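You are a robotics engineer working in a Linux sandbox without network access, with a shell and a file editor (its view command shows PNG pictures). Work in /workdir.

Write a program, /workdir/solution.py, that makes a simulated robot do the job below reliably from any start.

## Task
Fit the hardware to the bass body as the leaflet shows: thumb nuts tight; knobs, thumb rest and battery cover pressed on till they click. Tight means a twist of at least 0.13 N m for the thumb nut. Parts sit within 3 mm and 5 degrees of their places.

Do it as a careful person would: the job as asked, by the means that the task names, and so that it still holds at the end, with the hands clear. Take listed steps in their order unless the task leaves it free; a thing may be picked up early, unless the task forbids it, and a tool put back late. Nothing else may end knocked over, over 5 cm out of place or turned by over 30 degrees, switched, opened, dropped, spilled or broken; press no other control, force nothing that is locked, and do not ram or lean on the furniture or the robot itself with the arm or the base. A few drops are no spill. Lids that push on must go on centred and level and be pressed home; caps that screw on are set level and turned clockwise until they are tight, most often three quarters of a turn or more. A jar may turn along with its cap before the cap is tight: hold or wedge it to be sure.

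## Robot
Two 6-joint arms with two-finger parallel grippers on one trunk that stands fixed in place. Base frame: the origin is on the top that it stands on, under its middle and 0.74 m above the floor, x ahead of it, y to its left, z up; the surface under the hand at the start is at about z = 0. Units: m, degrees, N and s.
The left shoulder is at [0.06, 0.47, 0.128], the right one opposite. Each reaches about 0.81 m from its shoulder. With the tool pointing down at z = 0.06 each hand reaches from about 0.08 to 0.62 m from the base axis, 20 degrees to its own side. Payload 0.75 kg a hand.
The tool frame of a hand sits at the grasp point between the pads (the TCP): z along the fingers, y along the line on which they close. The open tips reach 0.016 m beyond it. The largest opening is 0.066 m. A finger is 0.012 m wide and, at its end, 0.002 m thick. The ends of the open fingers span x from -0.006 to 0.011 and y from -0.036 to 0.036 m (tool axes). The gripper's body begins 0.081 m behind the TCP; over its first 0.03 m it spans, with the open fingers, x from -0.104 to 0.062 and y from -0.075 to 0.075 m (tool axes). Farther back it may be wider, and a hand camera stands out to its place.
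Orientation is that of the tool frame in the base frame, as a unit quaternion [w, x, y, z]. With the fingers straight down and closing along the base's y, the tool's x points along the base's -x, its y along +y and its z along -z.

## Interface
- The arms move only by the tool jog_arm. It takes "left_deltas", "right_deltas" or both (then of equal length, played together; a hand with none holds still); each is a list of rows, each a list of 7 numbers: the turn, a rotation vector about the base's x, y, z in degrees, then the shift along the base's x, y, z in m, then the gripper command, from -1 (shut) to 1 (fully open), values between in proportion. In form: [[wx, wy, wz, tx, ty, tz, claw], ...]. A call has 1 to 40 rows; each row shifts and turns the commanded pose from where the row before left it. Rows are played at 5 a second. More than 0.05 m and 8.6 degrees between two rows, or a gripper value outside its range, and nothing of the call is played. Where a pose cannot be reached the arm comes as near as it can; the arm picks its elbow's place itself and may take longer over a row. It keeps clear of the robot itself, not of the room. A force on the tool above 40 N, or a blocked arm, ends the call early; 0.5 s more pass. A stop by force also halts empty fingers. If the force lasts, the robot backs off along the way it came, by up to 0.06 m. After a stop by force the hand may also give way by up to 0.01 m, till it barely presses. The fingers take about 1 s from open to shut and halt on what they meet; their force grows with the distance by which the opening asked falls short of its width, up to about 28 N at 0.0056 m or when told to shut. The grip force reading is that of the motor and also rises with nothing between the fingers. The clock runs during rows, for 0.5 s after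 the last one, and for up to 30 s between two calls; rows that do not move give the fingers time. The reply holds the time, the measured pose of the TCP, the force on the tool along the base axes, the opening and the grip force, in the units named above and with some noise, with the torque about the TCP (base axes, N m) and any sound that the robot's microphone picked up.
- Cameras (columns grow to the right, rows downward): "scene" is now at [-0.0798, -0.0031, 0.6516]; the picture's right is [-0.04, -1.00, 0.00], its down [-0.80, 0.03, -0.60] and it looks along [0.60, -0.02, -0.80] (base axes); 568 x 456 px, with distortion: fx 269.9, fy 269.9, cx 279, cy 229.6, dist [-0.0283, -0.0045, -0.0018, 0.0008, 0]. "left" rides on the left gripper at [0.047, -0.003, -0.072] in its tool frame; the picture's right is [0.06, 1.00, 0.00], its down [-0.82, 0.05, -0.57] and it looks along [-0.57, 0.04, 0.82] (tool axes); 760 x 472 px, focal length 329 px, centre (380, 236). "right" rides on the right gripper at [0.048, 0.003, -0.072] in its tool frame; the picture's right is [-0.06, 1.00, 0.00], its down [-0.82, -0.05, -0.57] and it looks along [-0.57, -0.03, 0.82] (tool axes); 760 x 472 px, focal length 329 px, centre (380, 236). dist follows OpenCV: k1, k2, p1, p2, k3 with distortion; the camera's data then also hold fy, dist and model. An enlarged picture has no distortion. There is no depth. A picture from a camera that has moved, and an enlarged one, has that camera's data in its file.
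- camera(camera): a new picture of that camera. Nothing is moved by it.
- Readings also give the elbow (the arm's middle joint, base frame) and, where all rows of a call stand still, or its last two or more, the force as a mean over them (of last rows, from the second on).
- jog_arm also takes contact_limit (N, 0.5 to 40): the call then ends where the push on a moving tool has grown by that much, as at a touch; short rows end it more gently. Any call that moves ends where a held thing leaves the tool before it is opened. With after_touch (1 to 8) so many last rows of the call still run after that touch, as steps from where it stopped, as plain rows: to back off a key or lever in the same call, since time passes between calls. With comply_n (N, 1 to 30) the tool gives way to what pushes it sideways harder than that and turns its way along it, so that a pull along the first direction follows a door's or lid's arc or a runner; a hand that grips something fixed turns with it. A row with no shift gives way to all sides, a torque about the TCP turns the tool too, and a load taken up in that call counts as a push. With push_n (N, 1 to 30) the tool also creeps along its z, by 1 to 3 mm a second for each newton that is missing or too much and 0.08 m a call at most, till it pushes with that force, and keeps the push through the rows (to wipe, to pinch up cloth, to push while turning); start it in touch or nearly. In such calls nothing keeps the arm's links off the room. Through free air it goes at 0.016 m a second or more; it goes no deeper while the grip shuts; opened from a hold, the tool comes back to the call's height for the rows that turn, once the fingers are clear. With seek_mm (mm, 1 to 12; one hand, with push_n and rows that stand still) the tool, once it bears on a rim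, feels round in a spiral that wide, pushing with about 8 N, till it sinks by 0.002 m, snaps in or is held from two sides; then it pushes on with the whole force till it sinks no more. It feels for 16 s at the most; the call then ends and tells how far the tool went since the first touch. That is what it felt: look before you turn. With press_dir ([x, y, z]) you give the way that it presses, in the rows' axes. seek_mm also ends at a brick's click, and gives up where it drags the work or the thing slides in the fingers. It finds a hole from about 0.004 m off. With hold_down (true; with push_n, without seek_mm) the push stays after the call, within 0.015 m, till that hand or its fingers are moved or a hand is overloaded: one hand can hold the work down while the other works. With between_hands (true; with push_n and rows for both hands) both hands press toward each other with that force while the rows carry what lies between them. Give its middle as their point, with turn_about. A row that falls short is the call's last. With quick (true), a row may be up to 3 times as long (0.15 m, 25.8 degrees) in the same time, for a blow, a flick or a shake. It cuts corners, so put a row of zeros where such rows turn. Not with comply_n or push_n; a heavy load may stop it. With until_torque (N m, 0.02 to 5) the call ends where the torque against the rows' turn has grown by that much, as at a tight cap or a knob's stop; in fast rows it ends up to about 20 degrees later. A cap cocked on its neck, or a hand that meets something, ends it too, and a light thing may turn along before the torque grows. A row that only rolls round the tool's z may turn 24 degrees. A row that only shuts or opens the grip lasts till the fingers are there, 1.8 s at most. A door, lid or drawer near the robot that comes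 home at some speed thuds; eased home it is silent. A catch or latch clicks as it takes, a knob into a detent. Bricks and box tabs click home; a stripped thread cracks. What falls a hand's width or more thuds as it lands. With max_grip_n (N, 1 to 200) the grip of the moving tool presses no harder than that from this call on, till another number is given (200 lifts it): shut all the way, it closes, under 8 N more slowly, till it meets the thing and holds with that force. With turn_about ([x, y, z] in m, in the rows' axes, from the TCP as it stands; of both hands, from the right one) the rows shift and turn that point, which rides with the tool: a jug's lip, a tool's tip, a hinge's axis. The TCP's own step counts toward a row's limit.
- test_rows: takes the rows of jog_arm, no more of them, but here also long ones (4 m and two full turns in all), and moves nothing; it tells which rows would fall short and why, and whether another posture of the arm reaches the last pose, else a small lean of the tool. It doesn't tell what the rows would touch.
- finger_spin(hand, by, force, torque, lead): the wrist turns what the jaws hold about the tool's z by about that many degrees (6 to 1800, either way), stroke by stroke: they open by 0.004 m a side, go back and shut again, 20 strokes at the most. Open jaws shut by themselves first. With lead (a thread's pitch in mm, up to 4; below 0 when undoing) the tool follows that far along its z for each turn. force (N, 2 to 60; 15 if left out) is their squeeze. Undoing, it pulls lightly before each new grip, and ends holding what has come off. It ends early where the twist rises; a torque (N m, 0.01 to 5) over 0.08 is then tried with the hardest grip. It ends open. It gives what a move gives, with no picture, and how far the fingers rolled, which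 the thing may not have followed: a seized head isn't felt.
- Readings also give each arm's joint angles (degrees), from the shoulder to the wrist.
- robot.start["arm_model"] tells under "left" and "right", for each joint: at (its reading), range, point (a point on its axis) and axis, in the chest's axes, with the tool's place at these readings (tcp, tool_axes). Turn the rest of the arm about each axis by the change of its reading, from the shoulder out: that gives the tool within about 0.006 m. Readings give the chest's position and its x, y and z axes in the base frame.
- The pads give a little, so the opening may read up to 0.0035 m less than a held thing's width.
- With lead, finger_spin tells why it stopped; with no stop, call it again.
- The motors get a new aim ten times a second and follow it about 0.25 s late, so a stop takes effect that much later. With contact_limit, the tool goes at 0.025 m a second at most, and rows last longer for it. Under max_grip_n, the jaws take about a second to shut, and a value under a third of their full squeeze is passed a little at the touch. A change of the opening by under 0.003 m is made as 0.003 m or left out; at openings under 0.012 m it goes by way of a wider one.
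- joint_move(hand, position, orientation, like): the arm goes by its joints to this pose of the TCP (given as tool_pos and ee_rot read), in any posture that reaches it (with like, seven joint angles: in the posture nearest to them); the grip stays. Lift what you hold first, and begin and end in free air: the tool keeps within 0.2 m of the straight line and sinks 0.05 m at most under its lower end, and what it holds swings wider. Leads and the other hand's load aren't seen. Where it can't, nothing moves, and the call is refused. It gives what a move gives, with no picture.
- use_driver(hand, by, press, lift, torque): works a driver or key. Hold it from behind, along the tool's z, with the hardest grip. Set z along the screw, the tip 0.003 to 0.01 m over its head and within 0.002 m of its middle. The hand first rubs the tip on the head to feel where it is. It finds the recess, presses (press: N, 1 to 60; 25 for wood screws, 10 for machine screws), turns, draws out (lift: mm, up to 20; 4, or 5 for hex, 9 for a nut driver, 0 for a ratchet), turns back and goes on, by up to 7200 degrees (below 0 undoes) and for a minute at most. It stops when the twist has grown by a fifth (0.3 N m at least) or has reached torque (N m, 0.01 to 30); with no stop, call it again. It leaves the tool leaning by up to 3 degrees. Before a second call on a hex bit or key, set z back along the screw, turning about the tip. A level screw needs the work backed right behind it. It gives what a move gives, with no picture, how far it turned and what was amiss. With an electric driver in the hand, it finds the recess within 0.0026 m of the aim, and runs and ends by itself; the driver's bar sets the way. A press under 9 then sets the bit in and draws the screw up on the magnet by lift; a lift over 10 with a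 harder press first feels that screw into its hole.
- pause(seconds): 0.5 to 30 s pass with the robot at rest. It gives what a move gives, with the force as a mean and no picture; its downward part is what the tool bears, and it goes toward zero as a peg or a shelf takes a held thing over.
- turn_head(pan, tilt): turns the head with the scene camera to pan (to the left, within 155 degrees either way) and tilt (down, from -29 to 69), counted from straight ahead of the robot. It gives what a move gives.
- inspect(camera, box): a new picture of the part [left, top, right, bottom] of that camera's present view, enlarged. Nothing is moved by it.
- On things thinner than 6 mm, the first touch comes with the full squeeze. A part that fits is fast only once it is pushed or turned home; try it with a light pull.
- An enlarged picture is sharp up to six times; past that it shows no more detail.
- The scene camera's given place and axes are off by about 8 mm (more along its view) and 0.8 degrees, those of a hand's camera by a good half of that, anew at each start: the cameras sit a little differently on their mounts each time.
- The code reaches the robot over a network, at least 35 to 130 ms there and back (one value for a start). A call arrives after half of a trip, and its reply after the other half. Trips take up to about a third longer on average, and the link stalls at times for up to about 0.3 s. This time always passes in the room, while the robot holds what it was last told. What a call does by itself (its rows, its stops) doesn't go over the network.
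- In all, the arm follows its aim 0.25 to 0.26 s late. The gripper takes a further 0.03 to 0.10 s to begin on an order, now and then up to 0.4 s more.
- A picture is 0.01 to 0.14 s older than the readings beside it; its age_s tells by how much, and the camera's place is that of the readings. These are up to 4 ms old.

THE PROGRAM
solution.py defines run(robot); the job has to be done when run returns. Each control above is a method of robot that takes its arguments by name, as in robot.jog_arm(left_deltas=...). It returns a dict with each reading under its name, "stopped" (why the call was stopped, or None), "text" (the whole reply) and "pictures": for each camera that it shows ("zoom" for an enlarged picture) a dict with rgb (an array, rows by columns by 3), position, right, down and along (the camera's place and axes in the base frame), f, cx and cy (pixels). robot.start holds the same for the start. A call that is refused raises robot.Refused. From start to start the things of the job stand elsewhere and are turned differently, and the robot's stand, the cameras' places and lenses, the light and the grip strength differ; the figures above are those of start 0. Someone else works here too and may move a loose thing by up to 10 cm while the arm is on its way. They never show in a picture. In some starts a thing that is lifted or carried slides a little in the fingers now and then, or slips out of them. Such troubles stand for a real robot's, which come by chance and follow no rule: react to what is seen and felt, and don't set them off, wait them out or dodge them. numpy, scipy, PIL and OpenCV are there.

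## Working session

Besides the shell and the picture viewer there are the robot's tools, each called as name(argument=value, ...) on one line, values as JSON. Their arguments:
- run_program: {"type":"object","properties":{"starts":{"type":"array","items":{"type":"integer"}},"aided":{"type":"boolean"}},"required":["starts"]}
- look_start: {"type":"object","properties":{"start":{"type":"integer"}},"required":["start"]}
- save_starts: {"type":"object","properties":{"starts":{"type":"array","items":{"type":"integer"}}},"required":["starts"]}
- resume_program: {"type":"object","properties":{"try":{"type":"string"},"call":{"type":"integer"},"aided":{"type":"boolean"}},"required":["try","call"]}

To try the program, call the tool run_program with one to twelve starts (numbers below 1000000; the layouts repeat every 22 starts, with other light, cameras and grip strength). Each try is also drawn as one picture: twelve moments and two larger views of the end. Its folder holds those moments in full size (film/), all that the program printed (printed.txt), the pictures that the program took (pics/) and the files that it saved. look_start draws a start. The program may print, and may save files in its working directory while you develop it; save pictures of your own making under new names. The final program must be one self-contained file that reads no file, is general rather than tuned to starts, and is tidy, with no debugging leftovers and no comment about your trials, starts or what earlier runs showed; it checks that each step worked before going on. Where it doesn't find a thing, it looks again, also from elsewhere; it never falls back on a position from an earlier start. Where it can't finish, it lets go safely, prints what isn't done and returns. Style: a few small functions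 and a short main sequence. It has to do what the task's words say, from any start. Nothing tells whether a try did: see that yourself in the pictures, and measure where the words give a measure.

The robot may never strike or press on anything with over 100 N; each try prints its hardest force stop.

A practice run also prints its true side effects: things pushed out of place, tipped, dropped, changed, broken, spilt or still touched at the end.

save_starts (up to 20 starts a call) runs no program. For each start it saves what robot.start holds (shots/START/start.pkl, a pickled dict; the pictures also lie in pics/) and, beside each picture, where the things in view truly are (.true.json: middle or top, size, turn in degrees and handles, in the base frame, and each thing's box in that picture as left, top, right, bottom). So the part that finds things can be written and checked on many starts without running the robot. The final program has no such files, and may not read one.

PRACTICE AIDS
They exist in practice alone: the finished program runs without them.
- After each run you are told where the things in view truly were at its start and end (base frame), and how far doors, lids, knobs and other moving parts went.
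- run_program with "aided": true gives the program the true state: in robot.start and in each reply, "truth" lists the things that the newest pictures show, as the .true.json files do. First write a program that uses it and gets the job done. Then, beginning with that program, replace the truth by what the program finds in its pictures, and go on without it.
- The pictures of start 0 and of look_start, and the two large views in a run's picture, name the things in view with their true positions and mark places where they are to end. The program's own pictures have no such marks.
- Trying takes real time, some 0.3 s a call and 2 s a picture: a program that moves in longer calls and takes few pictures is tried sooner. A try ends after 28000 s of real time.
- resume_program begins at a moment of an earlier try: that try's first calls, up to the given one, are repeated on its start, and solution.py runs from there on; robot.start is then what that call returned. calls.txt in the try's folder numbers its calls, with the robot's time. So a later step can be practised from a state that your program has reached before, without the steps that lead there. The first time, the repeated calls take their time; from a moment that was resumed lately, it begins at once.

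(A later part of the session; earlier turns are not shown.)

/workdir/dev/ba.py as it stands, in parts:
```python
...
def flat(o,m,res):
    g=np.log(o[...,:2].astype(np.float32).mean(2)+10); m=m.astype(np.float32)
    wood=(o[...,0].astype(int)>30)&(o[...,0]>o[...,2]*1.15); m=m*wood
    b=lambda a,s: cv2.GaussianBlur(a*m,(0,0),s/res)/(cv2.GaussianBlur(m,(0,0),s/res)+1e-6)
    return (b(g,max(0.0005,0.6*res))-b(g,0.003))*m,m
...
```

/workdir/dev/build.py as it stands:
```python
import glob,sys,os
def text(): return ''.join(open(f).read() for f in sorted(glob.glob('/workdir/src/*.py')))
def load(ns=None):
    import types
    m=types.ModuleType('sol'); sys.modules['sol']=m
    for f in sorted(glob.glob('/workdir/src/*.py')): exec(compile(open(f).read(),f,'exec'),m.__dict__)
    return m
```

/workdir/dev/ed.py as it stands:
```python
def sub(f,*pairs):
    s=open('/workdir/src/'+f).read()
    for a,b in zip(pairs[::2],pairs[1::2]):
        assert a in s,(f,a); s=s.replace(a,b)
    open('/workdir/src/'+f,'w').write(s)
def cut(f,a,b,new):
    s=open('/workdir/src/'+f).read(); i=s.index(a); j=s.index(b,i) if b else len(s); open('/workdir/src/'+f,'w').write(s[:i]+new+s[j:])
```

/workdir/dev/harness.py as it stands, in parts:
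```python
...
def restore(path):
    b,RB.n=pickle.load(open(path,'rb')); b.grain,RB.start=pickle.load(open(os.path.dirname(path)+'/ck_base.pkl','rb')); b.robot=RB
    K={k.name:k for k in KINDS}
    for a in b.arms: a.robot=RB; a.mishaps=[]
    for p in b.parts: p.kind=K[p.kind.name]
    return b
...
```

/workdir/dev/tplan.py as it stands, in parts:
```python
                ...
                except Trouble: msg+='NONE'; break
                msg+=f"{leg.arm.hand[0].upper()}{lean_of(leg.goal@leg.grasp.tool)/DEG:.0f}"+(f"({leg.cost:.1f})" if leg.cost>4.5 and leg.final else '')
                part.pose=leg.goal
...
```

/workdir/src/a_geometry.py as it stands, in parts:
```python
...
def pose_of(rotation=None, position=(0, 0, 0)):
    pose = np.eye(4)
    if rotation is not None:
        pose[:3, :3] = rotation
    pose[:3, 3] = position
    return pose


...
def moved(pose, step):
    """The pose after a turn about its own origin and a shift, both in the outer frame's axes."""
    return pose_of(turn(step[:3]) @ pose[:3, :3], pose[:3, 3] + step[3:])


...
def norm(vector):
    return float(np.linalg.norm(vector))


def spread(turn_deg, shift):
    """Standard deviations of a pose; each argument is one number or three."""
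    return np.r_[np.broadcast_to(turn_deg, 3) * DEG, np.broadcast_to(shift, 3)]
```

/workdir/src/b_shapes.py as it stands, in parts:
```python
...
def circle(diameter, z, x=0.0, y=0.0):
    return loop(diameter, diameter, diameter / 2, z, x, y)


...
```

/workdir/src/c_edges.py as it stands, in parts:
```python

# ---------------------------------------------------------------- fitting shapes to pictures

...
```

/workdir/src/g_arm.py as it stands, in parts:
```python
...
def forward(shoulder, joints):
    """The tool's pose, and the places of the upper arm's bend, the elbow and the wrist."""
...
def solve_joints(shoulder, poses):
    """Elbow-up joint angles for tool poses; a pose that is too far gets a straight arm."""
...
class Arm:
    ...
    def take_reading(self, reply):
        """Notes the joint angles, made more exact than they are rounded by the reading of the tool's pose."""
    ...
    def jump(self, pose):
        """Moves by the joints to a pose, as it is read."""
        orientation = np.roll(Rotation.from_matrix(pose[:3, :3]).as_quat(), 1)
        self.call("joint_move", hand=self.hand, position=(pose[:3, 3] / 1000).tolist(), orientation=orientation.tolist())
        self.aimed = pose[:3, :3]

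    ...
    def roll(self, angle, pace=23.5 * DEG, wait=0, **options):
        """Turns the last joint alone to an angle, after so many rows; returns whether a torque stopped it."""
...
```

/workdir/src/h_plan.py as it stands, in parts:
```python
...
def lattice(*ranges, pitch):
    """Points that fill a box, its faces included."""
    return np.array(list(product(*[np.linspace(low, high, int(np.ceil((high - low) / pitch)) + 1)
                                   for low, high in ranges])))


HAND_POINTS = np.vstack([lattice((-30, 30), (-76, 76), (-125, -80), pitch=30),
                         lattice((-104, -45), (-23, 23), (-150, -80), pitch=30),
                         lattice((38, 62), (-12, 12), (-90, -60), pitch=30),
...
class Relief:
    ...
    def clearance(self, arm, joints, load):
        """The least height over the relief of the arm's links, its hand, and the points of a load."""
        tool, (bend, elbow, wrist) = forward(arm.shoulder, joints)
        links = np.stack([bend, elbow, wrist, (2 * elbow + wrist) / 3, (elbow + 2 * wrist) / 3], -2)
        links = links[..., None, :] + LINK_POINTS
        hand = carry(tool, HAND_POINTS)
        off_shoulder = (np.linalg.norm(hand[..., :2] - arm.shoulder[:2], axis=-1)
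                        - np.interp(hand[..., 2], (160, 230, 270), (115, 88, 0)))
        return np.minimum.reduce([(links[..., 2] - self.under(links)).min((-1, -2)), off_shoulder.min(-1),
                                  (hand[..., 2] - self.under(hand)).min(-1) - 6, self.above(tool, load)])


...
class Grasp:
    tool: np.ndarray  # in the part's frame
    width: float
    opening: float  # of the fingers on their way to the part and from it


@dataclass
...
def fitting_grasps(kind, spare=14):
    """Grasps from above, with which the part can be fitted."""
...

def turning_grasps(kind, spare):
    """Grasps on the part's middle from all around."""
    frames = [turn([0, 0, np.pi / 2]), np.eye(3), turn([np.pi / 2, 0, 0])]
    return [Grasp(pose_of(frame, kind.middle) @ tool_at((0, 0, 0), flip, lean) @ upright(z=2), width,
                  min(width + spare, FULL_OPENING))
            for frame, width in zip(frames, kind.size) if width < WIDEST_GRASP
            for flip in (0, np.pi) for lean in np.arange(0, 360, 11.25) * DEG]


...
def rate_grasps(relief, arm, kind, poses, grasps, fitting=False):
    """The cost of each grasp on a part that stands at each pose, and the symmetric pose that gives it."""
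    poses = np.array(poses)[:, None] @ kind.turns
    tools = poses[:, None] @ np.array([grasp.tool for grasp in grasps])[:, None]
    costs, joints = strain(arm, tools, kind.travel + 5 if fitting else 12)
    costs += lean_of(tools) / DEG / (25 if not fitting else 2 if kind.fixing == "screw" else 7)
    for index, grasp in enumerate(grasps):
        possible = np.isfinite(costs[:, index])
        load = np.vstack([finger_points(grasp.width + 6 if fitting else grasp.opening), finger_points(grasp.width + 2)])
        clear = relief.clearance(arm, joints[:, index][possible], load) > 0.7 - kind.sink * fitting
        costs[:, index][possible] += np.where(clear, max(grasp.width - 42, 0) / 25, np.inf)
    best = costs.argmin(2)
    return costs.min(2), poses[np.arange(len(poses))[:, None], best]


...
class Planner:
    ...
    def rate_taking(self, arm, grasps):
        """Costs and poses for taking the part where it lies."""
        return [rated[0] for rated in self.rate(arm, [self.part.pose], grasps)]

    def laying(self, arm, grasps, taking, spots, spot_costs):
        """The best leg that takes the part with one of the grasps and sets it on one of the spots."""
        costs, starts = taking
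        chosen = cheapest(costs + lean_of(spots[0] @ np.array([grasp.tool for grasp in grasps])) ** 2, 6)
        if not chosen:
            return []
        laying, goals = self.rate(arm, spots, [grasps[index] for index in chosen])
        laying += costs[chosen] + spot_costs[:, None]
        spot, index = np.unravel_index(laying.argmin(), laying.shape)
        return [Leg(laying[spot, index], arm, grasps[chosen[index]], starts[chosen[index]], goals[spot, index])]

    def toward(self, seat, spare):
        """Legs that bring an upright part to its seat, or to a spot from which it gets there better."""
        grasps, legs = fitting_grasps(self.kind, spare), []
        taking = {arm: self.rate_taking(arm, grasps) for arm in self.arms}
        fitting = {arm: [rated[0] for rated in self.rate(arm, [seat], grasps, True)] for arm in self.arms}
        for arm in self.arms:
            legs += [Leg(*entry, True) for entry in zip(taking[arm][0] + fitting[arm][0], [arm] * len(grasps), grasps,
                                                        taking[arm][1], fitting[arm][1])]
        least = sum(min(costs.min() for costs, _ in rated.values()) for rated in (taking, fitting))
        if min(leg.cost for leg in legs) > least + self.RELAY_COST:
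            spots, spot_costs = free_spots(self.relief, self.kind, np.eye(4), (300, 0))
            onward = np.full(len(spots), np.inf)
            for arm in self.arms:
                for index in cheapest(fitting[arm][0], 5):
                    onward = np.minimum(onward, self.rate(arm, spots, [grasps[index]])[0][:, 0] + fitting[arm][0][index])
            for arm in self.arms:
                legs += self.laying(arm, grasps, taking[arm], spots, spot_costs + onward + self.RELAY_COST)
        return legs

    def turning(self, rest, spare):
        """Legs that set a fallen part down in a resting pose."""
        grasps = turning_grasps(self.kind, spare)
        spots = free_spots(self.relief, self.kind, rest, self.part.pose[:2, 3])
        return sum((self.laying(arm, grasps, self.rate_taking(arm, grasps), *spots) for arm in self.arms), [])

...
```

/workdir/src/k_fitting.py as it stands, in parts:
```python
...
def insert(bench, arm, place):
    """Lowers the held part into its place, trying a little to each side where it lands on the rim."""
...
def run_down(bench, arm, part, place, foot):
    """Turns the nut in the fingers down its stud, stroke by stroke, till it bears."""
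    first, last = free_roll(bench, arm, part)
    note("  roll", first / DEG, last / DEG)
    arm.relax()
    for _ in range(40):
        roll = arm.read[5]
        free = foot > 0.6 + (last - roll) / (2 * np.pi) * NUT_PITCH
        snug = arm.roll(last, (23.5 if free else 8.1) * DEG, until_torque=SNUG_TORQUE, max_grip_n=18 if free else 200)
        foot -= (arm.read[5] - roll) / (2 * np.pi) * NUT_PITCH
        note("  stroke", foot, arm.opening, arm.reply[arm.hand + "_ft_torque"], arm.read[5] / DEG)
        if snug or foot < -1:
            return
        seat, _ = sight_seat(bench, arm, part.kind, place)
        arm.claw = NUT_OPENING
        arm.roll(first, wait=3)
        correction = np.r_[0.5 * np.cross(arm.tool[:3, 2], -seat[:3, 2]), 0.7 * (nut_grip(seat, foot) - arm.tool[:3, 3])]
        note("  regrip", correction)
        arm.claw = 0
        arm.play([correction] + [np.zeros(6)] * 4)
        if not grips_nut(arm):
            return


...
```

```bash
cd /workdir/dev; python3 - <<'E'
from ed import *
sub('h_plan.py',
'''HAND_POINTS = np.vstack([lattice((-30, 30), (-76, 76), (-125, -80), pitch=30),
                         lattice((-104, -45)''','''RAIL_POINTS = lattice((-30, 30), (-76, 76), (-125, -80), pitch=30)
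HAND_POINTS = np.vstack([RAIL_POINTS,
                         lattice((-104, -45)''',
'''        off_shoulder = (np.linalg.norm(hand[..., :2] - arm.shoulder[:2], axis=-1)
                        - np.interp(hand[..., 2], (160, 230, 270), (115, 88, 0)))
''','''        rail = hand[..., :len(RAIL_POINTS), :]
        off_shoulder = (np.linalg.norm(rail[..., :2] - arm.shoulder[:2], axis=-1)
                        - np.interp(rail[..., 2], (130, 230, 270), (111, 80, 0)))
''',
'''    opening: float  # of the fingers on their way to the part and from it
''','''    opening: float  # of the fingers on their way to the part and from it
    off_centre: float = 0.0
''',
'''def turning_grasps(''','''def carrying_grasps(kind, spare):
    """Grasps from above; a long part may also be taken nearer to an end."""
    grasps, lengthwise = fitting_grasps(kind, spare), kind.size * (kind.size > WIDEST_GRASP)
    return grasps + [replace(grasp, tool=pose_of(None, share * lengthwise) @ grasp.tool, off_centre=norm(share * lengthwise))
                     for grasp in grasps for share in (0.18, -0.18, 0.36, -0.36) if lengthwise.any()]


def turning_grasps(''',
'''max(grasp.width - 42, 0) / 25, np.inf)''','''max(grasp.width - 42, 0) / 25 + grasp.off_centre / 30, np.inf)''',
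'''        if min(leg.cost for leg in legs) > least + self.RELAY_COST:''','''        if min(leg.cost for leg in legs) >= least + self.RELAY_COST:''',
'''            for arm in self.arms:
                legs += self.laying(arm, grasps, taking[arm], spots, spot_costs + onward + self.RELAY_COST)
''','''            for arm in self.arms:
                legs += self.laying(arm, carrying_grasps(self.kind, spare), spots, spot_costs + onward + self.RELAY_COST)
''',
'''    def laying(self, arm, grasps, taking, spots, spot_costs):
        """The best leg that takes the part with one of the grasps and sets it on one of the spots."""
        costs, starts = taking
''','''    def laying(self, arm, grasps, spots, spot_costs):
        """The best leg that takes the part with one of the grasps and sets it on one of the spots."""
        costs, starts = self.rate_taking(arm, grasps)
''',
'''self.laying(arm, grasps, self.rate_taking(arm, grasps), *spots)''','''self.laying(arm, grasps, *spots)''')
E
sed -i 's|+(f"({leg.cost:.1f})"|+(f"o{leg.grasp.off_centre:.0f}" if leg.grasp.off_centre else "")+(f"({leg.cost:.1f})"|' tplan.py; timeout 550 python3 tplan.py
```

```text
22 6 [385.  39.] -90  bay:L0R4, prp:L0R0, pip:L0,L0R0, coe:R0, bre:R0, tht:R0,R0,R0,R0, sae:R0,R0,R0,R0, knb:L0,L0R0,L8R0, tht:L8, bar:L32R4,
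23 5 [371.  36.] -89  bay:L0R0, prp:L8R0, pip:L0,L0R0, coe:R0, bre:R0, tht:R0,R0,R0,R0, sae:R0,R0,R0,R0, knb:L0,L0R0,L0R0, tht:L4, bar:L0R0,
24 4 [382.  63.] -90  bay:L0R8, prp:L0, pip:L0,L24R0, coe:R0, bre:R0, tht:R0,R0,R0,R0, sae:R0,R0,R0,R4, knb:L0,L0,L0R0, tht:L0, bar:L0R8,
25 5 [363.  38.] -89  bay:L0R0, prp:L0R0, pip:L0,L0R0, coe:R0, bre:R0, tht:R0,R0,R0,R8R0, sae:R0,R0,R0,R0, knb:L0,L0R0,L16R0, tht:L4, bar:L0R0,
26 4 [264.   3.] -3  bay:L0, prp:L0R0, pip:L0,L0, coe:R8, bre:R8, tht:R0,R0,R0,R0L0, sae:R0,R8,R8,R0L4, knb:L0R0,L0R0,L0R0, tht:L0, bar:L16,
27 7 [371.  16.] -87  bay:L0R0, prp:L0R0, pip:L0,L0R0, coe:R0, bre:R0, tht:R0,R0,R0,R0, sae:R0,R0,R24R0,R0, knb:L4,L0R0,L0R0, tht:L8, bar:L0R0,
28 4 [282.  35.] -88  bay:L0R0, prp:L0R0, pip:L0,L0, coe:R40o61R0, bre:R0, tht:R0,R0,R0,R8R0, sae:R0,R24R0,R0,R0, knb:L0,L0,L8R0, tht:L0, bar:L0R0,
29 4 [341.  50.] -176  bay:L0, prp:L0, pip:L16,L0, coe:R0L0, bre:R0, tht:R0L0,R0L0,R0,R0, sae:R0,R0,R0,R24R0, knb:L0,L8,L0, tht:L0, bar:L0,
30 3 [243. -17.] -3  bay:L0, prp:L8R0, pip:L0,L0, coe:R4, bre:R0, tht:R0,R0,R0,R0L0, sae:R0,R0,R4,R8, knb:L0R0,L0R0,L8R0, tht:L0, bar:L0,
31 4 [330.  81.] -89  bay:L16, prp:L24L0, pip:L0,L0, coe:R16L0, bre:R0, tht:R0,R0,R0,R0, sae:R0,R0,R0,R0, knb:L0,L0,L4, tht:L0, bar:L8,
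32 4 [361.  66.] -88  bay:L0R8, prp:L0, pip:L0,L0, coe:R32R0, bre:R0, tht:R0,R0,R0,R0, sae:R0,R0,R0,R0, knb:L0,L0,L0R0, tht:L0, bar:L24(4.6),
33 6 [253.  29.] 0  bay:L8, prp:L0R0, pip:L0,L0, coe:R0, bre:R16, tht:R0,R0,R24R0,R0L0, sae:R8,R16,R0L0,R0L0, knb:L0R0,L32R0,L0R0, tht:L0, bar:L0,
```

```bash
cd /workdir; cat /tmp/full.py; cp /tmp/full.py solution.py; tail -c 600 runs/022_start29/printed.txt; nproc; free -g; df -h /workdir | tail -1; du -sh runs
```

```text
import sys; sys.path.insert(0,'/workdir/dev')
import harness as H
def run(robot): H.main(robot,H.S.run)
All parts are fitted.
calls 873 robot s 1686.0 real 1871 cpu 118
2
               total        used        free      shared  buff/cache   available
Mem:               3           0           3           0           0           3
Swap:              0           0           0
/dev/vda        252G  3.0G   79G   4% /
1.1G	runs
```

run_program(starts=[28,26,24,31], aided=true)

```text
start 28: the program ran to its end; ended at 1100 s after 487 calls; force stops 0; side effects: none; picture: runs/024_start28/film.png
truly, at the start (base frame, m): bass body middle [0.277, 0.001, 0.028], turned -88.0 degrees; pickup middle [0.431, 0.407, 0.014], turned 9.0 degrees; pickup middle [0.33, 0.469, 0.014], turned -111.0 degrees; preamp module middle [0.481, 0.213, 0.009], turned 53.0 degrees; block battery middle [0.236, 0.37, 0.009], turned 180.0 degrees; bridge plate middle [0.229, -0.282, 0.006], turned 73.0 degrees; saddle middle [0.567, -0.333, 0.009], turned -169.0 degrees; saddle middle [0.111, -0.316, 0.009], turned 3.0 degrees; saddle middle [0.588, -0.413, 0.009], turned -94.0 degrees; saddle middle [0.467, -0.443, 0.009], turned 129.0 degrees; control plate middle [0.199, -0.435, 0.016], turned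 108.0 degrees; battery cover middle [0.562, 0.284, 0.006], turned 172.0 degrees; thumb rest middle [0.161, 0.245, 0.008], turned 174.0 degrees; dome knob middle [0.447, 0.315, 0.009], turned 134.0 degrees; dome knob middle [0.606, 0.234, 0.009], turned 111.0 degrees; dome knob middle [0.155, 0.316, 0.009], turned -54.0 degrees
truly, at the end (base frame, m): bass body middle [0.278, 0.0, 0.028], turned -88.0 degrees; pickup middle [0.281, 0.034, 0.04], turned 92.0 degrees; pickup middle [0.284, -0.051, 0.04], turned -88.0 degrees; preamp module middle [0.184, -0.093, 0.017], turned -88.0 degrees; block battery middle [0.382, -0.061, 0.027], turned -88.0 degrees; bridge plate middle [0.229, -0.282, 0.006], turned 73.0 degrees; saddle middle [0.567, -0.333, 0.009], turned -169.0 degrees; saddle middle [0.111, -0.316, 0.009], turned 3.0 degrees; saddle middle [0.588, -0.413, 0.009], turned -94.0 degrees; saddle middle [0.467, -0.443, 0.009], turned 129.0 degrees; control plate middle [0.199, -0.435, 0.016], turned 108.0 degrees; battery cover middle [0.562, 0.284, 0.006], turned 172.0 degrees; thumb rest middle [0.161, 0.245, 0.008], turned 174.0 degrees; dome knob middle [0.447, 0.315, 0.009], turned 134.0 degrees; dome knob middle [0.606, 0.234, 0.009], turned 111.0 degrees; dome knob middle [0.155, 0.316, 0.009], turned -54.0 degrees
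Not fitted: control plate, bridge plate, thumb nut, thumb nut, thumb nut, thumb nut, saddle, saddle, saddle, saddle, knob, knob, knob, thumb rest, battery cover
calls 487 robot s 1100.3 real 997 cpu 355

start 26: the program ran to its end; ended at 1762 s after 914 calls; force stops 0; side effects: none; picture: runs/024_start26/film.png
truly, at the start (base frame, m): bass body middle [0.298, -0.005, 0.028], turned -3.0 degrees; pickup middle [0.541, 0.418, 0.014], turned 111.0 degrees; pickup middle [0.308, 0.289, 0.014], turned -135.0 degrees; preamp module middle [0.349, 0.202, 0.009], turned -163.0 degrees; block battery middle [0.282, 0.438, 0.009], turned -114.0 degrees; bridge plate middle [0.457, -0.282, 0.006], turned 92.0 degrees; saddle middle [0.353, -0.48, 0.009], turned 75.0 degrees; saddle middle [0.151, -0.222, 0.009], turned -117.0 degrees; saddle middle [0.206, -0.242, 0.009], turned -85.0 degrees; saddle middle [0.535, -0.353, 0.009], turned 13.0 degrees; control plate middle [0.227, -0.413, 0.016], turned -109.0 degrees; battery cover middle [0.607, 0.256, 0.006], turned -82.0 degrees; thumb rest middle [0.151, 0.249, 0.008], turned -159.0 degrees; dome knob middle [0.414, 0.358, 0.009], turned -59.0 degrees; dome knob middle [0.552, 0.321, 0.009], turned -28.0 degrees; dome knob middle [0.4, 0.45, 0.009], turned -120.0 degrees
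truly, at the end (base frame, m): bass body middle [0.283, -0.029, 0.028], turned 1.0 degrees; pickup middle [0.335, -0.023, 0.04], turned 1.0 degrees; pickup middle [0.25, -0.026, 0.04], turned -179.0 degrees; bridge plate middle [0.426, -0.02, 0.046], turned 2.0 degrees; saddle middle [0.425, 0.009, 0.053], turned 2.0 degrees; saddle middle [0.426, -0.029, 0.053], turned 2.0 degrees; saddle middle [0.427, -0.048, 0.053], turned -179.0 degrees; saddle middle [0.426, -0.01, 0.053], turned 1.0 degrees; control plate middle [0.375, -0.123, 0.044], turned -179.0 degrees; battery cover middle [0.346, 0.075, 0.043], turned -179.0 degrees; thumb rest middle [0.262, 0.045, 0.048], turned -179.0 degrees; dome knob middle [0.337, -0.124, 0.059], turned 119.0 degrees; dome knob middle [0.375, -0.123, 0.059], turned 145.0 degrees; dome knob middle [0.413, -0.122, 0.059], turned 74.0 degrees; thumb nut middle [0.425, 0.037, 0.053], turned -55.0 degrees; thumb nut middle [0.303, -0.125, 0.056], turned 61.0 degrees
All parts are fitted.
calls 914 robot s 1762.1 real 1565 cpu 118

start 24: the program ran to its end; ended at 1792 s after 959 calls; force stops 0; side effects: none; picture: runs/024_start24/film.png
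truly, at the start (base frame, m): bass body middle [0.376, 0.029, 0.028], turned -90.0 degrees; pickup middle [0.195, 0.386, 0.014], turned 178.0 degrees; pickup middle [0.31, 0.308, 0.014], turned -78.0 degrees; preamp module middle [0.458, 0.28, 0.009], turned 36.0 degrees; block battery middle [0.611, 0.506, 0.009], turned -157.0 degrees; bridge plate middle [0.436, -0.221, 0.006], turned -89.0 degrees; saddle middle [0.56, -0.386, 0.009], turned 39.0 degrees; saddle middle [0.252, -0.371, 0.009], turned -148.0 degrees; saddle middle [0.198, -0.231, 0.009], turned -126.0 degrees; saddle middle [0.25, -0.482, 0.009], turned 161.0 degrees; control plate middle [0.317, -0.33, 0.016], turned -88.0 degrees; battery cover middle [0.312, 0.518, 0.006], turned -149.0 degrees; thumb rest middle [0.096, 0.22, 0.008], turned -85.0 degrees; dome knob middle [0.578, 0.376, 0.009], turned -140.0 degrees; dome knob middle [0.425, 0.37, 0.009], turned 90.0 degrees; dome knob middle [0.478, 0.482, 0.009], turned 98.0 degrees
truly, at the end (base frame, m): bass body middle [0.365, 0.011, 0.028], turned -92.0 degrees; pickup middle [0.368, -0.039, 0.04], turned 88.0 degrees; pickup middle [0.37, 0.045, 0.04], turned -92.0 degrees; block battery middle [0.465, -0.056, 0.027], turned -92.0 degrees; bridge plate middle [0.365, -0.131, 0.046], turned -92.0 degrees; saddle middle [0.375, -0.131, 0.053], turned 89.0 degrees; saddle middle [0.356, -0.131, 0.053], turned -92.0 degrees; saddle middle [0.337, -0.13, 0.053], turned -91.0 degrees; saddle middle [0.394, -0.132, 0.053], turned -91.0 degrees; control plate middle [0.265, -0.075, 0.044], turned -92.0 degrees; battery cover middle [0.465, -0.057, 0.043], turned 88.0 degrees; thumb rest middle [0.439, 0.028, 0.048], turned 88.0 degrees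; dome knob middle [0.265, -0.075, 0.059], turned 154.0 degrees; dome knob middle [0.266, -0.037, 0.059], turned 0.0 degrees; dome knob middle [0.264, -0.113, 0.059], turned 102.0 degrees; thumb nut middle [0.307, -0.13, 0.053], turned -46.0 degrees
All parts are fitted.
calls 959 robot s 1792.2 real 1627 cpu 130

start 31: the program ran to its end; ended at 896 s after 316 calls; force stops 0; side effects: none; picture: runs/024_start31/film.png
truly, at the start (base frame, m): bass body middle [0.325, 0.047, 0.028], turned -89.0 degrees; pickup middle [0.343, 0.385, 0.014], turned -8.0 degrees; pickup middle [0.066, 0.27, 0.014], turned -56.0 degrees; preamp module middle [0.58, 0.269, 0.009], turned 172.0 degrees; block battery middle [0.474, 0.331, 0.009], turned 18.0 degrees; bridge plate middle [0.346, -0.236, 0.006], turned -91.0 degrees; saddle middle [0.077, -0.15, 0.009], turned -2.0 degrees; saddle middle [0.213, -0.255, 0.009], turned -21.0 degrees; saddle middle [0.264, -0.348, 0.009], turned -3.0 degrees; saddle middle [0.505, -0.248, 0.009], turned 146.0 degrees; control plate middle [0.098, -0.317, 0.016], turned -146.0 degrees; battery cover middle [0.48, 0.4, 0.006], turned -19.0 degrees; thumb rest middle [0.332, 0.491, 0.008], turned -30.0 degrees; dome knob middle [0.247, 0.387, 0.009], turned -24.0 degrees; dome knob middle [0.405, 0.528, 0.009], turned -110.0 degrees; dome knob middle [0.235, 0.517, 0.009], turned 164.0 degrees
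truly, at the end (base frame, m): bass body middle [0.325, 0.047, 0.028], turned -89.0 degrees; pickup middle [0.329, 0.08, 0.04], turned 91.0 degrees; pickup middle [0.331, -0.005, 0.04], turned 91.0 degrees; preamp module middle [0.23, -0.045, 0.017], turned -88.0 degrees; block battery middle [0.428, -0.017, 0.027], turned -89.0 degrees; bridge plate middle [0.346, -0.236, 0.006], turned -91.0 degrees; saddle middle [0.077, -0.15, 0.009], turned -2.0 degrees; saddle middle [0.213, -0.255, 0.009], turned -21.0 degrees; saddle middle [0.264, -0.348, 0.009], turned -3.0 degrees; saddle middle [0.505, -0.248, 0.009], turned 146.0 degrees; control plate middle [0.101, -0.318, 0.016], turned -147.0 degrees; battery cover middle [0.48, 0.4, 0.006], turned -19.0 degrees; thumb rest middle [0.332, 0.491, 0.008], turned -30.0 degrees; dome knob middle [0.247, 0.387, 0.009], turned -24.0 degrees; dome knob middle [0.405, 0.528, 0.009], turned -110.0 degrees; dome knob middle [0.235, 0.517, 0.009], turned 164.0 degrees
Not fitted: control plate, bridge plate, thumb nut, thumb nut, thumb nut, thumb nut, saddle, saddle, saddle, saddle, knob, knob, knob, thumb rest, battery cover
calls 316 robot s 896.2 real 815 cpu 301
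```

```bash
cd /workdir; python3 dev/rep.py 024
```

```text
024_start24 1788s | 0@45 bayL0~ bayR16 P0 | 1@93 prpL0 P0 | 2@126 pipL0 | 3@147 pipL16~ pipR0 | 4@186 coeR0 | 5@211 breR0 | 6@238 thtR0 TT7 | 7@313 thtR0 TT8 | 8@383 thtR0 TT2 | 9@453 thtR0 TT10 | 10@529 saeR0 | 11@552 saeR0 | 12@575 saeR0 | 13@597 saeR0 o o o o o o o o <703:saddle saddle does not go in> saeR0 | 14@742 knbL0 P1 | 15@775 knbL4 P1 | 16@814 knbL0~ knbR0 P1 | 17@863 thtL0 P0 P1 | 18@915 barL0~ barR4 P1
024_start26 1758s | 0@45 bayL0 P0 | 1@82 prpL0~ prpR0 P0 | 2@133 pipL0 | 3@160 pipL0 | 4@180 coeR8 | 5@202 breR8 | 6@229 thtR0 TT9 | 7@300 thtR0 <308:thumb nut body is not where it was> thtR0 o TT8 | 8@413 thtR0 TT5 | 9@479 thtR0~ thtL0 TT8 | 10@570 saeR0 | 11@596 saeR0 | 12@618 saeR4 <628:saddle held thing left tool> ex saeR8 | 13@665 saeR8 | 14@690 knbL0~ knbR0 P1 | 15@740 knbL0~ knbR0 P1 | 16@794 knbL0~ knbR0 P1 | 17@842 thtL0 P1 | 18@874 barL8 P1
024_start28 1087s | 0@47 bayL0~ bayR0 P0 | 1@99 prpL0~ <102:preamp preamp is not where it was> ex prpL24~ prpR0 P0 | 2@176 pipL0 | 3@197 pipL0 | 4@224 coeR40~ <227:late control plate is not where it was> ex coeR40~ <244:late control plate is not where it was> ex coeR40~ <261:late control plate is not where it was> ex coeR40~ <278:late control plate is not where it was> ex coeR40~ <295:late control plate is not where it was> ex coeR40~ <312:late control plate is not where it was> ex coeR40~ <329:late control plate is not where it was> ex coeR40~ <346:late control plate is not where it was> ex coeR40~ <363:late control plate is not where it was> ex coeR40~ <380:late control plate is not where it was> ex coeR40~ <397:late control plate is not where it was> ex coeR40~ <414:late control plate is not where it was> ex coeR40~ <431:late control plate is not where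 it was> ex coeR40~ <448:late control plate is not where it was> ex coeR40~ <465:late control plate is not where it was> ex coeR40~ <482:late control plate is not where it was>
024_start31 896s | 0@45 bayL0~ bayR0 P0 | 1@105 prpL24~ prpL0 P0 | 2@159 pipL0 | 3@180 pipL0 | 4@205 coeR24~ <213:control plate no clear way for arm> coeR24~ <233:control plate no clear way for arm> <237:e does not lie in fingers as it should> ex !self ex <311:l plate no hand can take control plate> <316:l plate no hand can take control plate>
```

```bash
cd /workdir; cat > dev/drift.py <<'E'
import sys,re,glob,numpy as np
for d in sorted(glob.glob(f'/workdir/runs/{sys.argv[1]}*')):
    import pickle
    L=pickle.load(open(d+'/log.pkl','rb')); last=None; out=[]; i0=0
    for i,(n,k,r) in enumerate(L):
        for t in r.get('truth') or []:
            if t['name']=='bass body':
                p=np.r_[np.array(t['centre'][:2])*1000,t['yaw']]
                if last is not None and (np.abs(p-last)>[1.0,1.0,0.5]).any(): out.append(f'{i0}-{i+1}:{np.round(p-last,1).tolist()}')
                last=p; i0=i+1
    print(d[-12:],' '.join(out)[:1500])
E
python3 dev/drift.py 024; awk '$1>=296 && $1<=312' runs/024_start26/log.txt | cut -c1-170
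```

```text
/024_start24 272-273:[0.0, 0.0, 1.0] 335-336:[-2.0, -2.0, 0.0] 359-360:[-2.0, -2.0, 0.0] 411-412:[-1.0, -3.0, 0.0] 480-481:[0.0, 0.0, -1.0] 492-493:[0.0, -1.0, -1.0] 500-501:[-2.0, -1.0, -1.0]
/024_start26 433-434:[-11.0, -19.0, 6.0] 446-447:[-1.0, -1.0, -1.0] 454-455:[-1.0, -1.0, -1.0] 836-837:[0.0, 0.0, 1.0] 909-910:[0.0, 0.0, -1.0]
/024_start28 
/024_start31 
296 605s   tighten True 9 [0.06 0.11 0.11 0.15 0.16 0.2  0.2  0.22 0.24] 19.20
299 608s   body 178 [-0.09 -0.05  0.1 ] [-0.02 -0.18  0.32]
300 608s   fitted thumb nut 0.89 1.00 [-0.11  0.14  0.01] [-0.27  0.04  0.14]
300 608s CK 7
300 608s LEG thumb nut right 20.20 0.00 True (485.3 -401.4 0.0 0.0°) (454.9 -108.0 48.0 -2.8°) 0.00
302 612s   sight thumb nut 0.83 0.22 1.00 [0.02 0.09 0.25] [ 0.61 -0.19  3.42]
303 615s   settle [-0.29  0.1  -0.09] [-0.5  -0.59 -1.14]
304 617s   down [ 0.29 -0.29 -0.03] [-0.4  -0.35  1.87]
305 619s   grip 19.50 20.20 32.80 [ 0.33 -0.32 -0.1 ] [-0.36 -0.35  1.98]
308 625s   body 0 [ 0.  0. -0.] [ 0.  0. -0.]
308 625s   body 0 [ 0.  0. -0.] [ 0.  0. -0.]
308 625s TROUBLE thumb nut the body is not where it was
312 633s   held 0.92 0.93 0.78 [ 0.2  -0.08  0.02] [-0.31 -0.02  0.1 ] [ 0.23 -0.06 -0.04] [-0.3  -0.03  0.1 ]
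```

```bash
cd /workdir; awk '$1>=312 && $1<=340' runs/024_start26/log.txt | cut -c1-150; echo ...; awk '$1>=420 && $1<=448' runs/024_start26/log.txt | cut -c1-150; python3 - <<'E'
import sys; sys.path.insert(0,'/workdir/dev')
from sheet import sheet
import glob
print(glob.glob('/workdir/runs/024_start26/snap_030*'))
E
cat dev/snaps.sh dev/sheet.py
```

```text
312 633s   held 0.92 0.93 0.78 [ 0.2  -0.08  0.02] [-0.31 -0.02  0.1 ] [ 0.23 -0.06 -0.04] [-0.3  -0.03  0.1 ]
315 641s   laid [ 0.33 -0.3  -0.08] [ 1.48 -0.26 -0.18]
327 650s   again [0. 0. 0.] [0. 0. 0.]
327 650s LEG thumb nut right 20.20 0.00 True (487.4 -401.9 3.4 0.2°) (454.9 -108.0 48.0 27.2°) 0.00
329 655s   sight thumb nut 0.81 0.20 1.00 [-0.01  0.17  0.13] [ 0.12  0.09 -0.16]
332 663s   settle [ 0.11 -0.16  0.08] [ 0.1  -0.8   1.67]
333 665s   down [-0.1  -0.03  0.14] [-0.9  -0.17 -1.33]
334 666s   grip 19.50 20.20 32.50 [-0.08  0.02  0.13] [-0.91 -0.04 -0.76]
337 672s   body 125 [0.09 0.   0.11] [-0.26  0.2   0.95]
338 672s   held 0.92 0.92 0.79 [ 0.11 -0.13  0.02] [ 0.08 -0.07 -0.16] [ 0.13 -0.16  0.07] [ 0.07 -0.08 -0.15]
...
422 842s   body 146 [0.06 0.1  0.08] [-0.14 -0.39  1.36]
423 842s   held 0.92 0.92 0.73 [-0.44  0.49 -0.06] [-0.23  0.03  1.45] [-0.5   0.43 -0.16] [-0.28  0.04  1.51]
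426 848s   body 142 [ 0.03  0.12 -0.06] [0.01 0.11 1.55]
426 848s   aimed (0, 0) [-0.11 -0.15 -0.2 ] [-0.21  0.23 -1.43]
427 850s   pushed [ 0.15 -0.    0.26] [0.03 0.19 6.19] [-2.0, -1.8, 10.9]
428 850s   body 134 [0.04 0.05 0.03] [0.15 0.02 1.19]
429 850s   held 0.95 0.95 0.74 [ 0.15  0.08 -0.  ] [0.01 0.01 0.06] [ 0.2   0.09 -0.1 ] [ 0.01 -0.    0.05]
429 850s   IN 6.30 [-0.03  0.07  0.23] [-0.16  0.08  6.29]
429 850s   roll -160.00 160.00
431 854s   stroke 5.82 19.20 [-0.11, 0.15, 0.0] 159.75
432 854s   body 76 [ 0.06 -0.12  0.21] [-0.09 -0.5   0.48]
433 858s   regrip [-0.15  1.22  0.  ] [-5.67  2.49  6.68]
435 865s   stroke 4.95 15.70 [0.13, 0.22, 0.13] 155.92
436 865s   body 0 [ 0. -0.  0.] [-0.  0.  0.]
436 865s   body 64 [-0.52  0.03  6.02] [-12.33 -21.46   0.55]
437 870s   regrip [-0.25  0.46 -0.  ] [-1.46 -4.07  2.94]
439 875s   stroke 4.07 19.20 [-0.06, 0.18, 0.03] 158.70
440 875s   body 69 [-0.23  0.   -0.02] [-0.31  0.11  0.47]
441 880s   regrip [ 0.08  0.13 -0.  ] [-0.79 -1.27  0.05]
443 885s   stroke 3.18 19.50 [-0.11, 0.2, 0.02] 159.40
444 885s   body 65 [-0.13 -0.22 -0.18] [-0.03 -0.11  0.15]
445 889s   regrip [ 0.14 -0.11  0.  ] [-0.15 -0.34  1.65]
447 894s   stroke 2.30 19.20 [-0.16, 0.24, 0.01] 158.72
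448 894s   body 64 [ 0.02  0.15 -0.57] [-0.79 -0.44  0.84]
['/workdir/runs/024_start26/snap_0308_nobody.jpg', '/workdir/runs/024_start26/snap_0302_part.jpg', '/workdir/runs/024_start26/snap_0300_fitted.jpg']
#!/bin/bash
# usage: snaps.sh run cols pattern...
r=$1; c=$2; shift 2; f=""
for p in "$@"; do f="$f $(ls /workdir/runs/$r/snap_*$p*.jpg 2>/dev/null)"; done
python3 - $c $(echo $f | tr ' ' '\n' | sort -u) <<'P'
import sys,cv2; sys.path.insert(0,'/workdir/dev')
from sheet import sheet
sheet([cv2.imread(f)[:,:,::-1] for f in sys.argv[2:]],cols=int(sys.argv[1]))
P
import sys,cv2,numpy as np
def sheet(files,out='/tmp/a.png',cols=3,scale=1.0,gamma=1.0,crop=None):
    ims=[]
    for f in files:
        im=cv2.imread(f) if isinstance(f,str) else np.ascontiguousarray(f[:,:,::-1])
        if crop: im=im[crop[1]:crop[3],crop[0]:crop[2]]
        im=(255*(im/255.)**gamma).astype(np.uint8)
        im=cv2.resize(im,None,fx=scale,fy=scale,interpolation=cv2.INTER_AREA if scale<1 else cv2.INTER_CUBIC)
        if isinstance(f,str): cv2.putText(im,f.split('/')[-1][:-4],(3,14),0,0.5,(255,255,255),1)
        ims.append(im)
    h=max(i.shape[0] for i in ims); w=max(i.shape[1] for i in ims); rows=(len(ims)+cols-1)//cols
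    W=np.zeros((rows*h,cols*w,3),np.uint8)
    for k,i in enumerate(ims): W[k//cols*h:k//cols*h+i.shape[0],k%cols*w:k%cols*w+i.shape[1]]=i
    cv2.imwrite(out,W)
if __name__=='__main__':
    sheet(sys.argv[4:],cols=int(sys.argv[1]),scale=float(sys.argv[2]),gamma=float(sys.argv[3]))
```

```bash
cd /workdir; cat > dev/raw.py <<'E'
import sys,pickle,glob,numpy as np
d=glob.glob(f'/workdir/runs/{sys.argv[1]}*')[0]; L=pickle.load(open(d+'/log.pkl','rb')); h=sys.argv[2]; off=int(sys.argv[5]) if len(sys.argv)>5 else 0
for i in range(int(sys.argv[3]),int(sys.argv[4])+1):
    n,k,r=L[i-1-off]
    if n in('camera','inspect'): print(i,n); continue
    rows=np.array(k.get(h+'_deltas',[[0]*7])); o={a:b for a,b in k.items() if 'deltas' not in a and a not in('position','orientation','hand')}
    print(i,n[:5],len(rows),np.round(rows[:,:3].sum(0),1),np.round(rows[:,3:6].sum(0)*1000,1),round(rows[-1,6],2),o or '','->',np.round(np.array(r[h+'_tool_pos'])*1000,1),np.delete(r[h+'_joint angles'],2),r[h+'_contact_force'],r[h+'_grip_width'],(r['stopped'] or '')[:70])
E
python3 dev/raw.py 024_start26 right 424 441; dev/snaps.sh 024_start26 2 0308_nobody 0423 0429
```

```text
424 jog_a 10 [ 0.8 -1.   0.3] [ -0.1  -1.5 -15.9] -1.0  -> [442.1 -66.3  70.7] [48.3 45.  50.5 -4.6 83.8 20.9] [2.0, 1.6, 2.3] 0.0192 
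425 jog_a 10 [0.1 0.  0. ] [-0.9  0.7  0.7] -1.0  -> [441.  -65.6  72.8] [48.2 44.8 50.4 -4.3 84.  20.8] [2.0, 2.3, 2.2] 0.0192 
426 camera
427 jog_a 5 [0. 0. 0.] [0. 0. 0.] -1.0 {'push_n': 3, 'press_dir': [0, 0, -1]} -> [440.7 -65.3  67.1] [48.3 44.9 51.4 -4.4 82.8 20.8] [-2.0, -1.8, 10.9] 0.0192 
428 camera
429 inspect
430 jog_a 1 [ 0.8 -0.5 -0. ] [1.6 0.6 8.3] -1.0  -> [440.8 -65.2  67.1] [48.3 44.9 51.4 -4.4 82.8 21.2] [-3.7, -4.4, 5.1] 0.0192 
431 jog_a 6 [  14.3   -2.3 -138.1] [0. 0. 0.] -1.0 {'until_torque': 0.1, 'max_grip_n': 18} -> [439.9 -66.   63.7] [ 48.5  43.7  54.3  -5.   80.1 159.7] [-1.6, -1.1, 1.6] 0.0192 
432 camera
433 jog_a 17 [-33.    5.3 318. ] [0. 0. 0.] -0.12  -> [448.1 -69.   61. ] [  48.1   44.2   53.9   -6.1   79.4 -151.8] [11.3, 10.6, 3.7] 0.0294 
434 jog_a 5 [-0.2  1.2  0. ] [-5.7  2.5  6.7] -1.0  -> [439.7 -67.3  61. ] [  48.6   44.5   53.3   -5.4   81.3 -156.2] [-3.5, -6.0, -5.9] 0.0179 
435 jog_a 14 [  25.9   -6.1 -315. ] [0. 0. 0.] -1.0 {'until_torque': 0.1, 'max_grip_n': 18} -> [436.9 -59.3  64.9] [ 48.9  44.6  52.3  -4.1  81.4 155.9] [9.0, 9.1, 0.4] 0.0157 
436 camera
437 jog_a 17 [-25.9   6.1 314.8] [0. 0. 0.] -0.12  -> [436.1 -62.3  65.4] [  49.1   44.5   52.4   -5.1   82.  -158.3] [7.3, 8.8, 3.7] 0.0288 
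438 jog_a 5 [-0.3  0.5 -0. ] [-1.5 -4.1  2.9] -1.0  -> [438.3 -65.8  65.3] [  48.7   44.3   52.8   -5.1   81.9 -158.7] [6.9, 5.4, -0.1] 0.0192 
439 jog_a 14 [  23.5   -7.6 -317.7] [0. 0. 0.] -1.0 {'until_torque': 0.1, 'max_grip_n': 18} -> [434.8 -66.4  67.4] [ 48.5  43.8  53.3  -3.8  82.2 158.7] [6.1, 6.2, 2.2] 0.0192 
440 camera
441 jog_a 17 [-23.5   7.6 317.7] [0. 0. 0.] -0.12  -> [434.9 -66.5  68.2] [  48.8   44.    52.7   -4.9   82.9 -158.4] [2.5, 4.0, 1.4] 0.0294 
```

View /tmp/a.png

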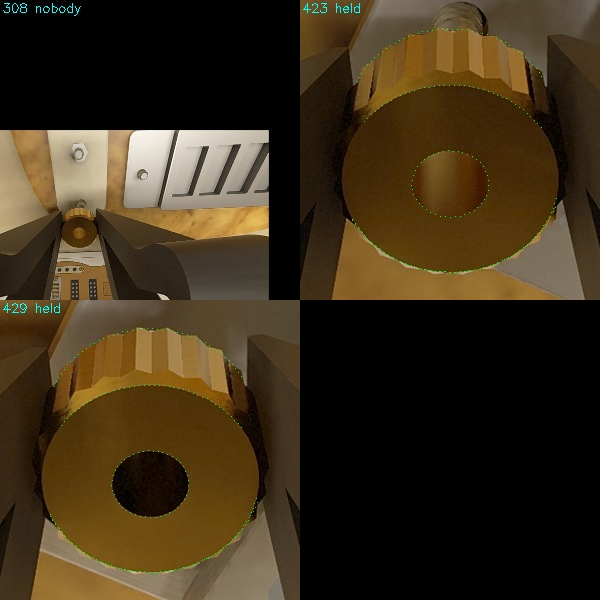

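```bash
cd /workdir; python3 - <<'E'
import re,glob,numpy as np
for d in sorted(glob.glob('runs/02[24]*')):
    cur=None
    for l in open(d+'/log.txt'):
        if ' roll ' in l:
            if cur: print(d[-7:],cur)
            cur=l.split()[0]+' '
        if 'regrip' in l:
            v=np.array(re.findall(r'\[([^\]]*)\]',l)[1].split(),float)/0.7; cur+='(%.1f,%.1f) '%(np.hypot(*v[:2]),v[2])
    if cur: print(d[-7:],cur)
E
python3 dev/raw.py 024_start24 right 250 262
```

```text
_start0 272 (0.4,0.1) (0.6,0.2) (0.6,0.0) (0.2,0.0) (0.3,0.2) (0.2,1.0) (0.3,1.3) 
_start0 337 (2.9,1.6) (1.4,1.4) (1.9,1.2) (1.6,0.3) (0.8,1.1) (0.9,1.2) (1.1,0.3) 
_start0 382 
_start0 421 (2.0,3.0) (0.9,2.8) (2.5,-0.6) (2.0,-0.6) (1.0,0.5) (0.7,-0.2) (1.1,0.4) 
start29 271 (1.2,2.8) (0.6,2.1) (0.3,1.6) (0.2,0.5) (0.5,0.9) (0.6,-0.4) (0.4,0.5) 
start29 353 (1.1,4.3) (1.9,4.0) (2.5,0.6) (2.0,-1.5) (1.0,-0.1) (2.5,-1.1) (1.8,-0.4) 
start29 420 (1.6,3.1) (2.3,-3.1) (1.7,2.2) (2.8,-2.9) (0.9,-5.6) (0.6,-0.9) (0.7,-2.9) 
start29 494 (0.4,-1.6) (0.6,-1.2) (0.6,-1.5) (0.1,-1.4) (0.3,-0.3) (0.5,1.0) (0.6,1.8) 
start24 259 (0.9,1.8) (0.5,1.1) (0.5,0.8) (0.7,0.4) (0.5,2.1) (0.9,-0.3) (1.8,-0.6) 
start24 330 (4.0,4.3) (2.3,3.4) (2.2,-0.9) (0.5,-0.7) (0.7,0.2) (2.2,-2.3) (0.2,0.6) 
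start24 406 (1.8,6.7) (3.7,2.7) (1.4,-0.4) (0.8,-0.6) (0.5,1.3) (2.3,-1.7) (1.0,-1.9) 
start24 471 (3.2,10.9) (0.9,3.9) (0.9,0.7) (2.8,-0.1) (2.8,-0.5) (4.2,-8.2) (2.6,4.7) 
start26 244 (1.4,0.6) (0.6,0.5) (0.1,-0.3) (0.2,0.0) (0.4,0.0) (0.6,0.2) (0.6,0.6) 
start26 359 (1.2,0.2) (1.9,-2.4) (1.0,2.4) (1.3,1.2) (0.4,2.1) (0.6,1.4) (0.9,0.7) 
start26 429 (8.8,9.5) (6.2,4.2) (2.1,0.1) (0.5,2.4) (3.8,-3.2) (3.1,-1.1) (2.4,-0.0) 
start26 518 (0.7,0.7) (0.4,-0.7) (1.0,-3.0) (0.4,-0.1) (0.8,-0.5) (0.2,-0.8) (0.5,-0.2) 
250 jog_a 10 [ 0.   0.1 -0.3] [-1.2  0.3 -1.1] -1.0  -> [284.    3.2  81.6] [64.4 39.  59.2  0.8 84.3 66.9] [0.9, 1.2, 2.5] 0.0199 
251 camera
252 jog_a 10 [ 0.  -0.1  0.3] [ 0.7 -0.3 -1.7] -1.0  -> [285.    1.9  78.1] [64.3 39.  59.8  0.7 83.7 66.2] [-2.0, -4.5, -0.1] 0.0199 
253 jog_a 10 [ 0.1  0.  -0.2] [-0.2  0.7  1.2] -1.0  -> [284.5   2.3  79. ] [64.2 39.1 59.6  1.  83.9 66.3] [1.1, 1.8, 3.1] 0.0199 
254 jog_a 10 [ 0.  -0.2 -0. ] [0.1 0.3 0.5] -1.0  -> [285.3   1.7  78.1] [64.3 38.9 60.   0.6 83.5 66.9] [-1.1, -1.9, 1.8] 0.0199 
255 jog_a 10 [0.  0.  0.2] [-0.2  0.5  0.7] -1.0  -> [283.9   4.3  82.4] [64.4 38.9 59.1  0.9 84.1 66.4] [1.1, 1.2, 2.4] 0.0199 
256 jog_a 10 [-0.1 -0.  -0. ] [ 0.3 -0.5 -0.9] -1.0  -> [285.    2.9  81.3] [64.3 38.8 59.5  0.7 83.9 66.5] [1.6, 2.2, 1.8] 0.0199 
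257 jog_a 5 [0. 0. 0.] [0. 0. 0.] -1.0 {'push_n': 3, 'press_dir': [0, 0, -1]} -> [284.7   2.9  75.7] [64.3 38.9 60.4  0.7 82.7 66.5] [2.0, 3.0, 14.9] 0.0199 
258 camera
259 inspect
260 jog_a 1 [ 0.9 -0.3 -0. ] [1.4 1.1 7.9] -1.0  -> [284.7   3.   75.7] [64.3 38.9 60.4  0.7 82.7 66.6] [-1.8, -2.5, 2.5] 0.0199 
261 jog_a 4 [ -1.6  -0.4 -93.4] [0. 0. 0.] -1.0 {'until_torque': 0.1, 'max_grip_n': 18} -> [285.2   3.4  75.4] [ 64.3  38.9  60.5   0.8  82.4 159.1] [0.3, -0.4, 0.9] 0.0202 
262 camera
```

```bash
cd /workdir/dev; cat > stiff.py <<'E'
from dv import *
import glob
def jac(a,q):
    P=forward(a.nominal_shoulder,q+np.vstack([np.zeros(6),1e-5*np.eye(6)]))[0]
    return np.array([gap(p,P[0])/1e-5 for p in P[1:]])/[1,1,1,1000,1000,1000]
class R: pass
D=[]
for d in sorted(glob.glob('/workdir/runs/02[24]*')):
    L=pickle.load(open(d+'/log.pkl','rb')); rb=R(); rb.start=pickle.load(open(d+'/ck_base.pkl','rb'))[1]
    for h in('left','right'):
        a=Arm(rb,h); cmd=None; seg=0
        for i,(n,k,r) in enumerate(L):
            if n=='joint_move' and k['hand']==h:
                cmd=pose_of(Rotation.from_quat(np.roll(k['orientation'],-1)).as_matrix(),1000*np.array(k['position'])); continue
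            if n!='jog_arm' or h+'_deltas' not in k: continue
            if 'push_n' in k or r['stopped'] or any('reach' in x or 'meet' in str(r[x]) for x in r if x not in('text','pictures','truth')): cmd=None
            if cmd is None: continue
            for row in k[h+'_deltas']: cmd=moved(cmd,np.array(row[:6])*spread(1,1000))
            a.take_reading(r); qc=solve_joints(a.nominal_shoulder,cmd)
            w=np.r_[r[h+'_ft_torque'],r[h+'_contact_force']]; tau=jac(a,a.read)@w
            D.append((d[-2:]+h[0],i,a.read,(qc-a.read)/DEG,tau))
pickle.dump(D,open('/tmp/stiff.pkl','wb'))
E=np.array([x[3] for x in D]); T=np.array([x[4] for x in D]); Q=np.array([x[2] for x in D]); print(len(D))
import matplotlib; matplotlib.use('Agg'); import matplotlib.pyplot as plt
fig,ax=plt.subplots(2,3,figsize=(13,7)); ids=sorted(set(x[0] for x in D)); c=[ids.index(x[0]) for x in D]
for j in range(6): ax.flat[j].scatter(T[:,j],E[:,j],s=6,c=c,cmap='tab20'); ax.flat[j].grid(); ax.flat[j].set_title(f'J{j+1} cmd-read vs tau')
plt.savefig('/tmp/a.png',dpi=75)
E
python3 stiff.py 2>&1 | tail -3
```

```text
    import matplotlib; matplotlib.use('Agg'); import matplotlib.pyplot as plt
    ^^^^^^^^^^^^^^^^^
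ModuleNotFoundError: No module named 'matplotlib'
```

```bash
cd /workdir/dev; cat > plot.py <<'E'
import cv2,numpy as np
def scatter(panels,out='/tmp/a.png',cols=3,W=340,H=260):
    ims=[]
    for title,x,y,*c in panels:
        x,y=np.array(x,float),np.array(y,float); im=np.full((H,W,3),255,np.uint8); c=c[0] if c else np.zeros(len(x),int)
        x0,x1=np.percentile(x,[0.3,99.7]); y0,y1=np.percentile(y,[0.3,99.7]); X=lambda v:int(10+(v-x0)/(x1-x0+1e-9)*(W-20)); Y=lambda v:int(H-10-(v-y0)/(y1-y0+1e-9)*(H-40))
        cv2.line(im,(X(0),20),(X(0),H),(200,200,200)); cv2.line(im,(0,Y(0)),(W,Y(0)),(200,200,200))
        for a,b,k in zip(x,y,c): cv2.circle(im,(X(a),Y(b)),1,[int(v) for v in np.random.RandomState(k).randint(0,200,3)],-1)
        cv2.putText(im,f'{title} x{x0:.2f}..{x1:.2f} y{y0:.2f}..{y1:.2f}',(3,13),0,0.42,(0,0,0)); cv2.rectangle(im,(0,0),(W-1,H-1),(0,0,0)); ims.append(im)
    while len(ims)%cols: ims.append(ims[0]*0)
    cv2.imwrite(out,np.vstack([np.hstack(ims[i:i+cols]) for i in range(0,len(ims),cols)]))
E
python3 - <<'E'
import pickle,numpy as np
from plot import scatter
D=pickle.load(open('/tmp/stiff.pkl','rb')); E=np.array([x[3] for x in D]); T=np.array([x[4] for x in D]); ids=sorted(set(x[0] for x in D)); c=[ids.index(x[0]) for x in D]; print(len(D))
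scatter([(f'J{j+1}',T[:,j],E[:,j],c) for j in range(6)])
E
```

```text
494
```

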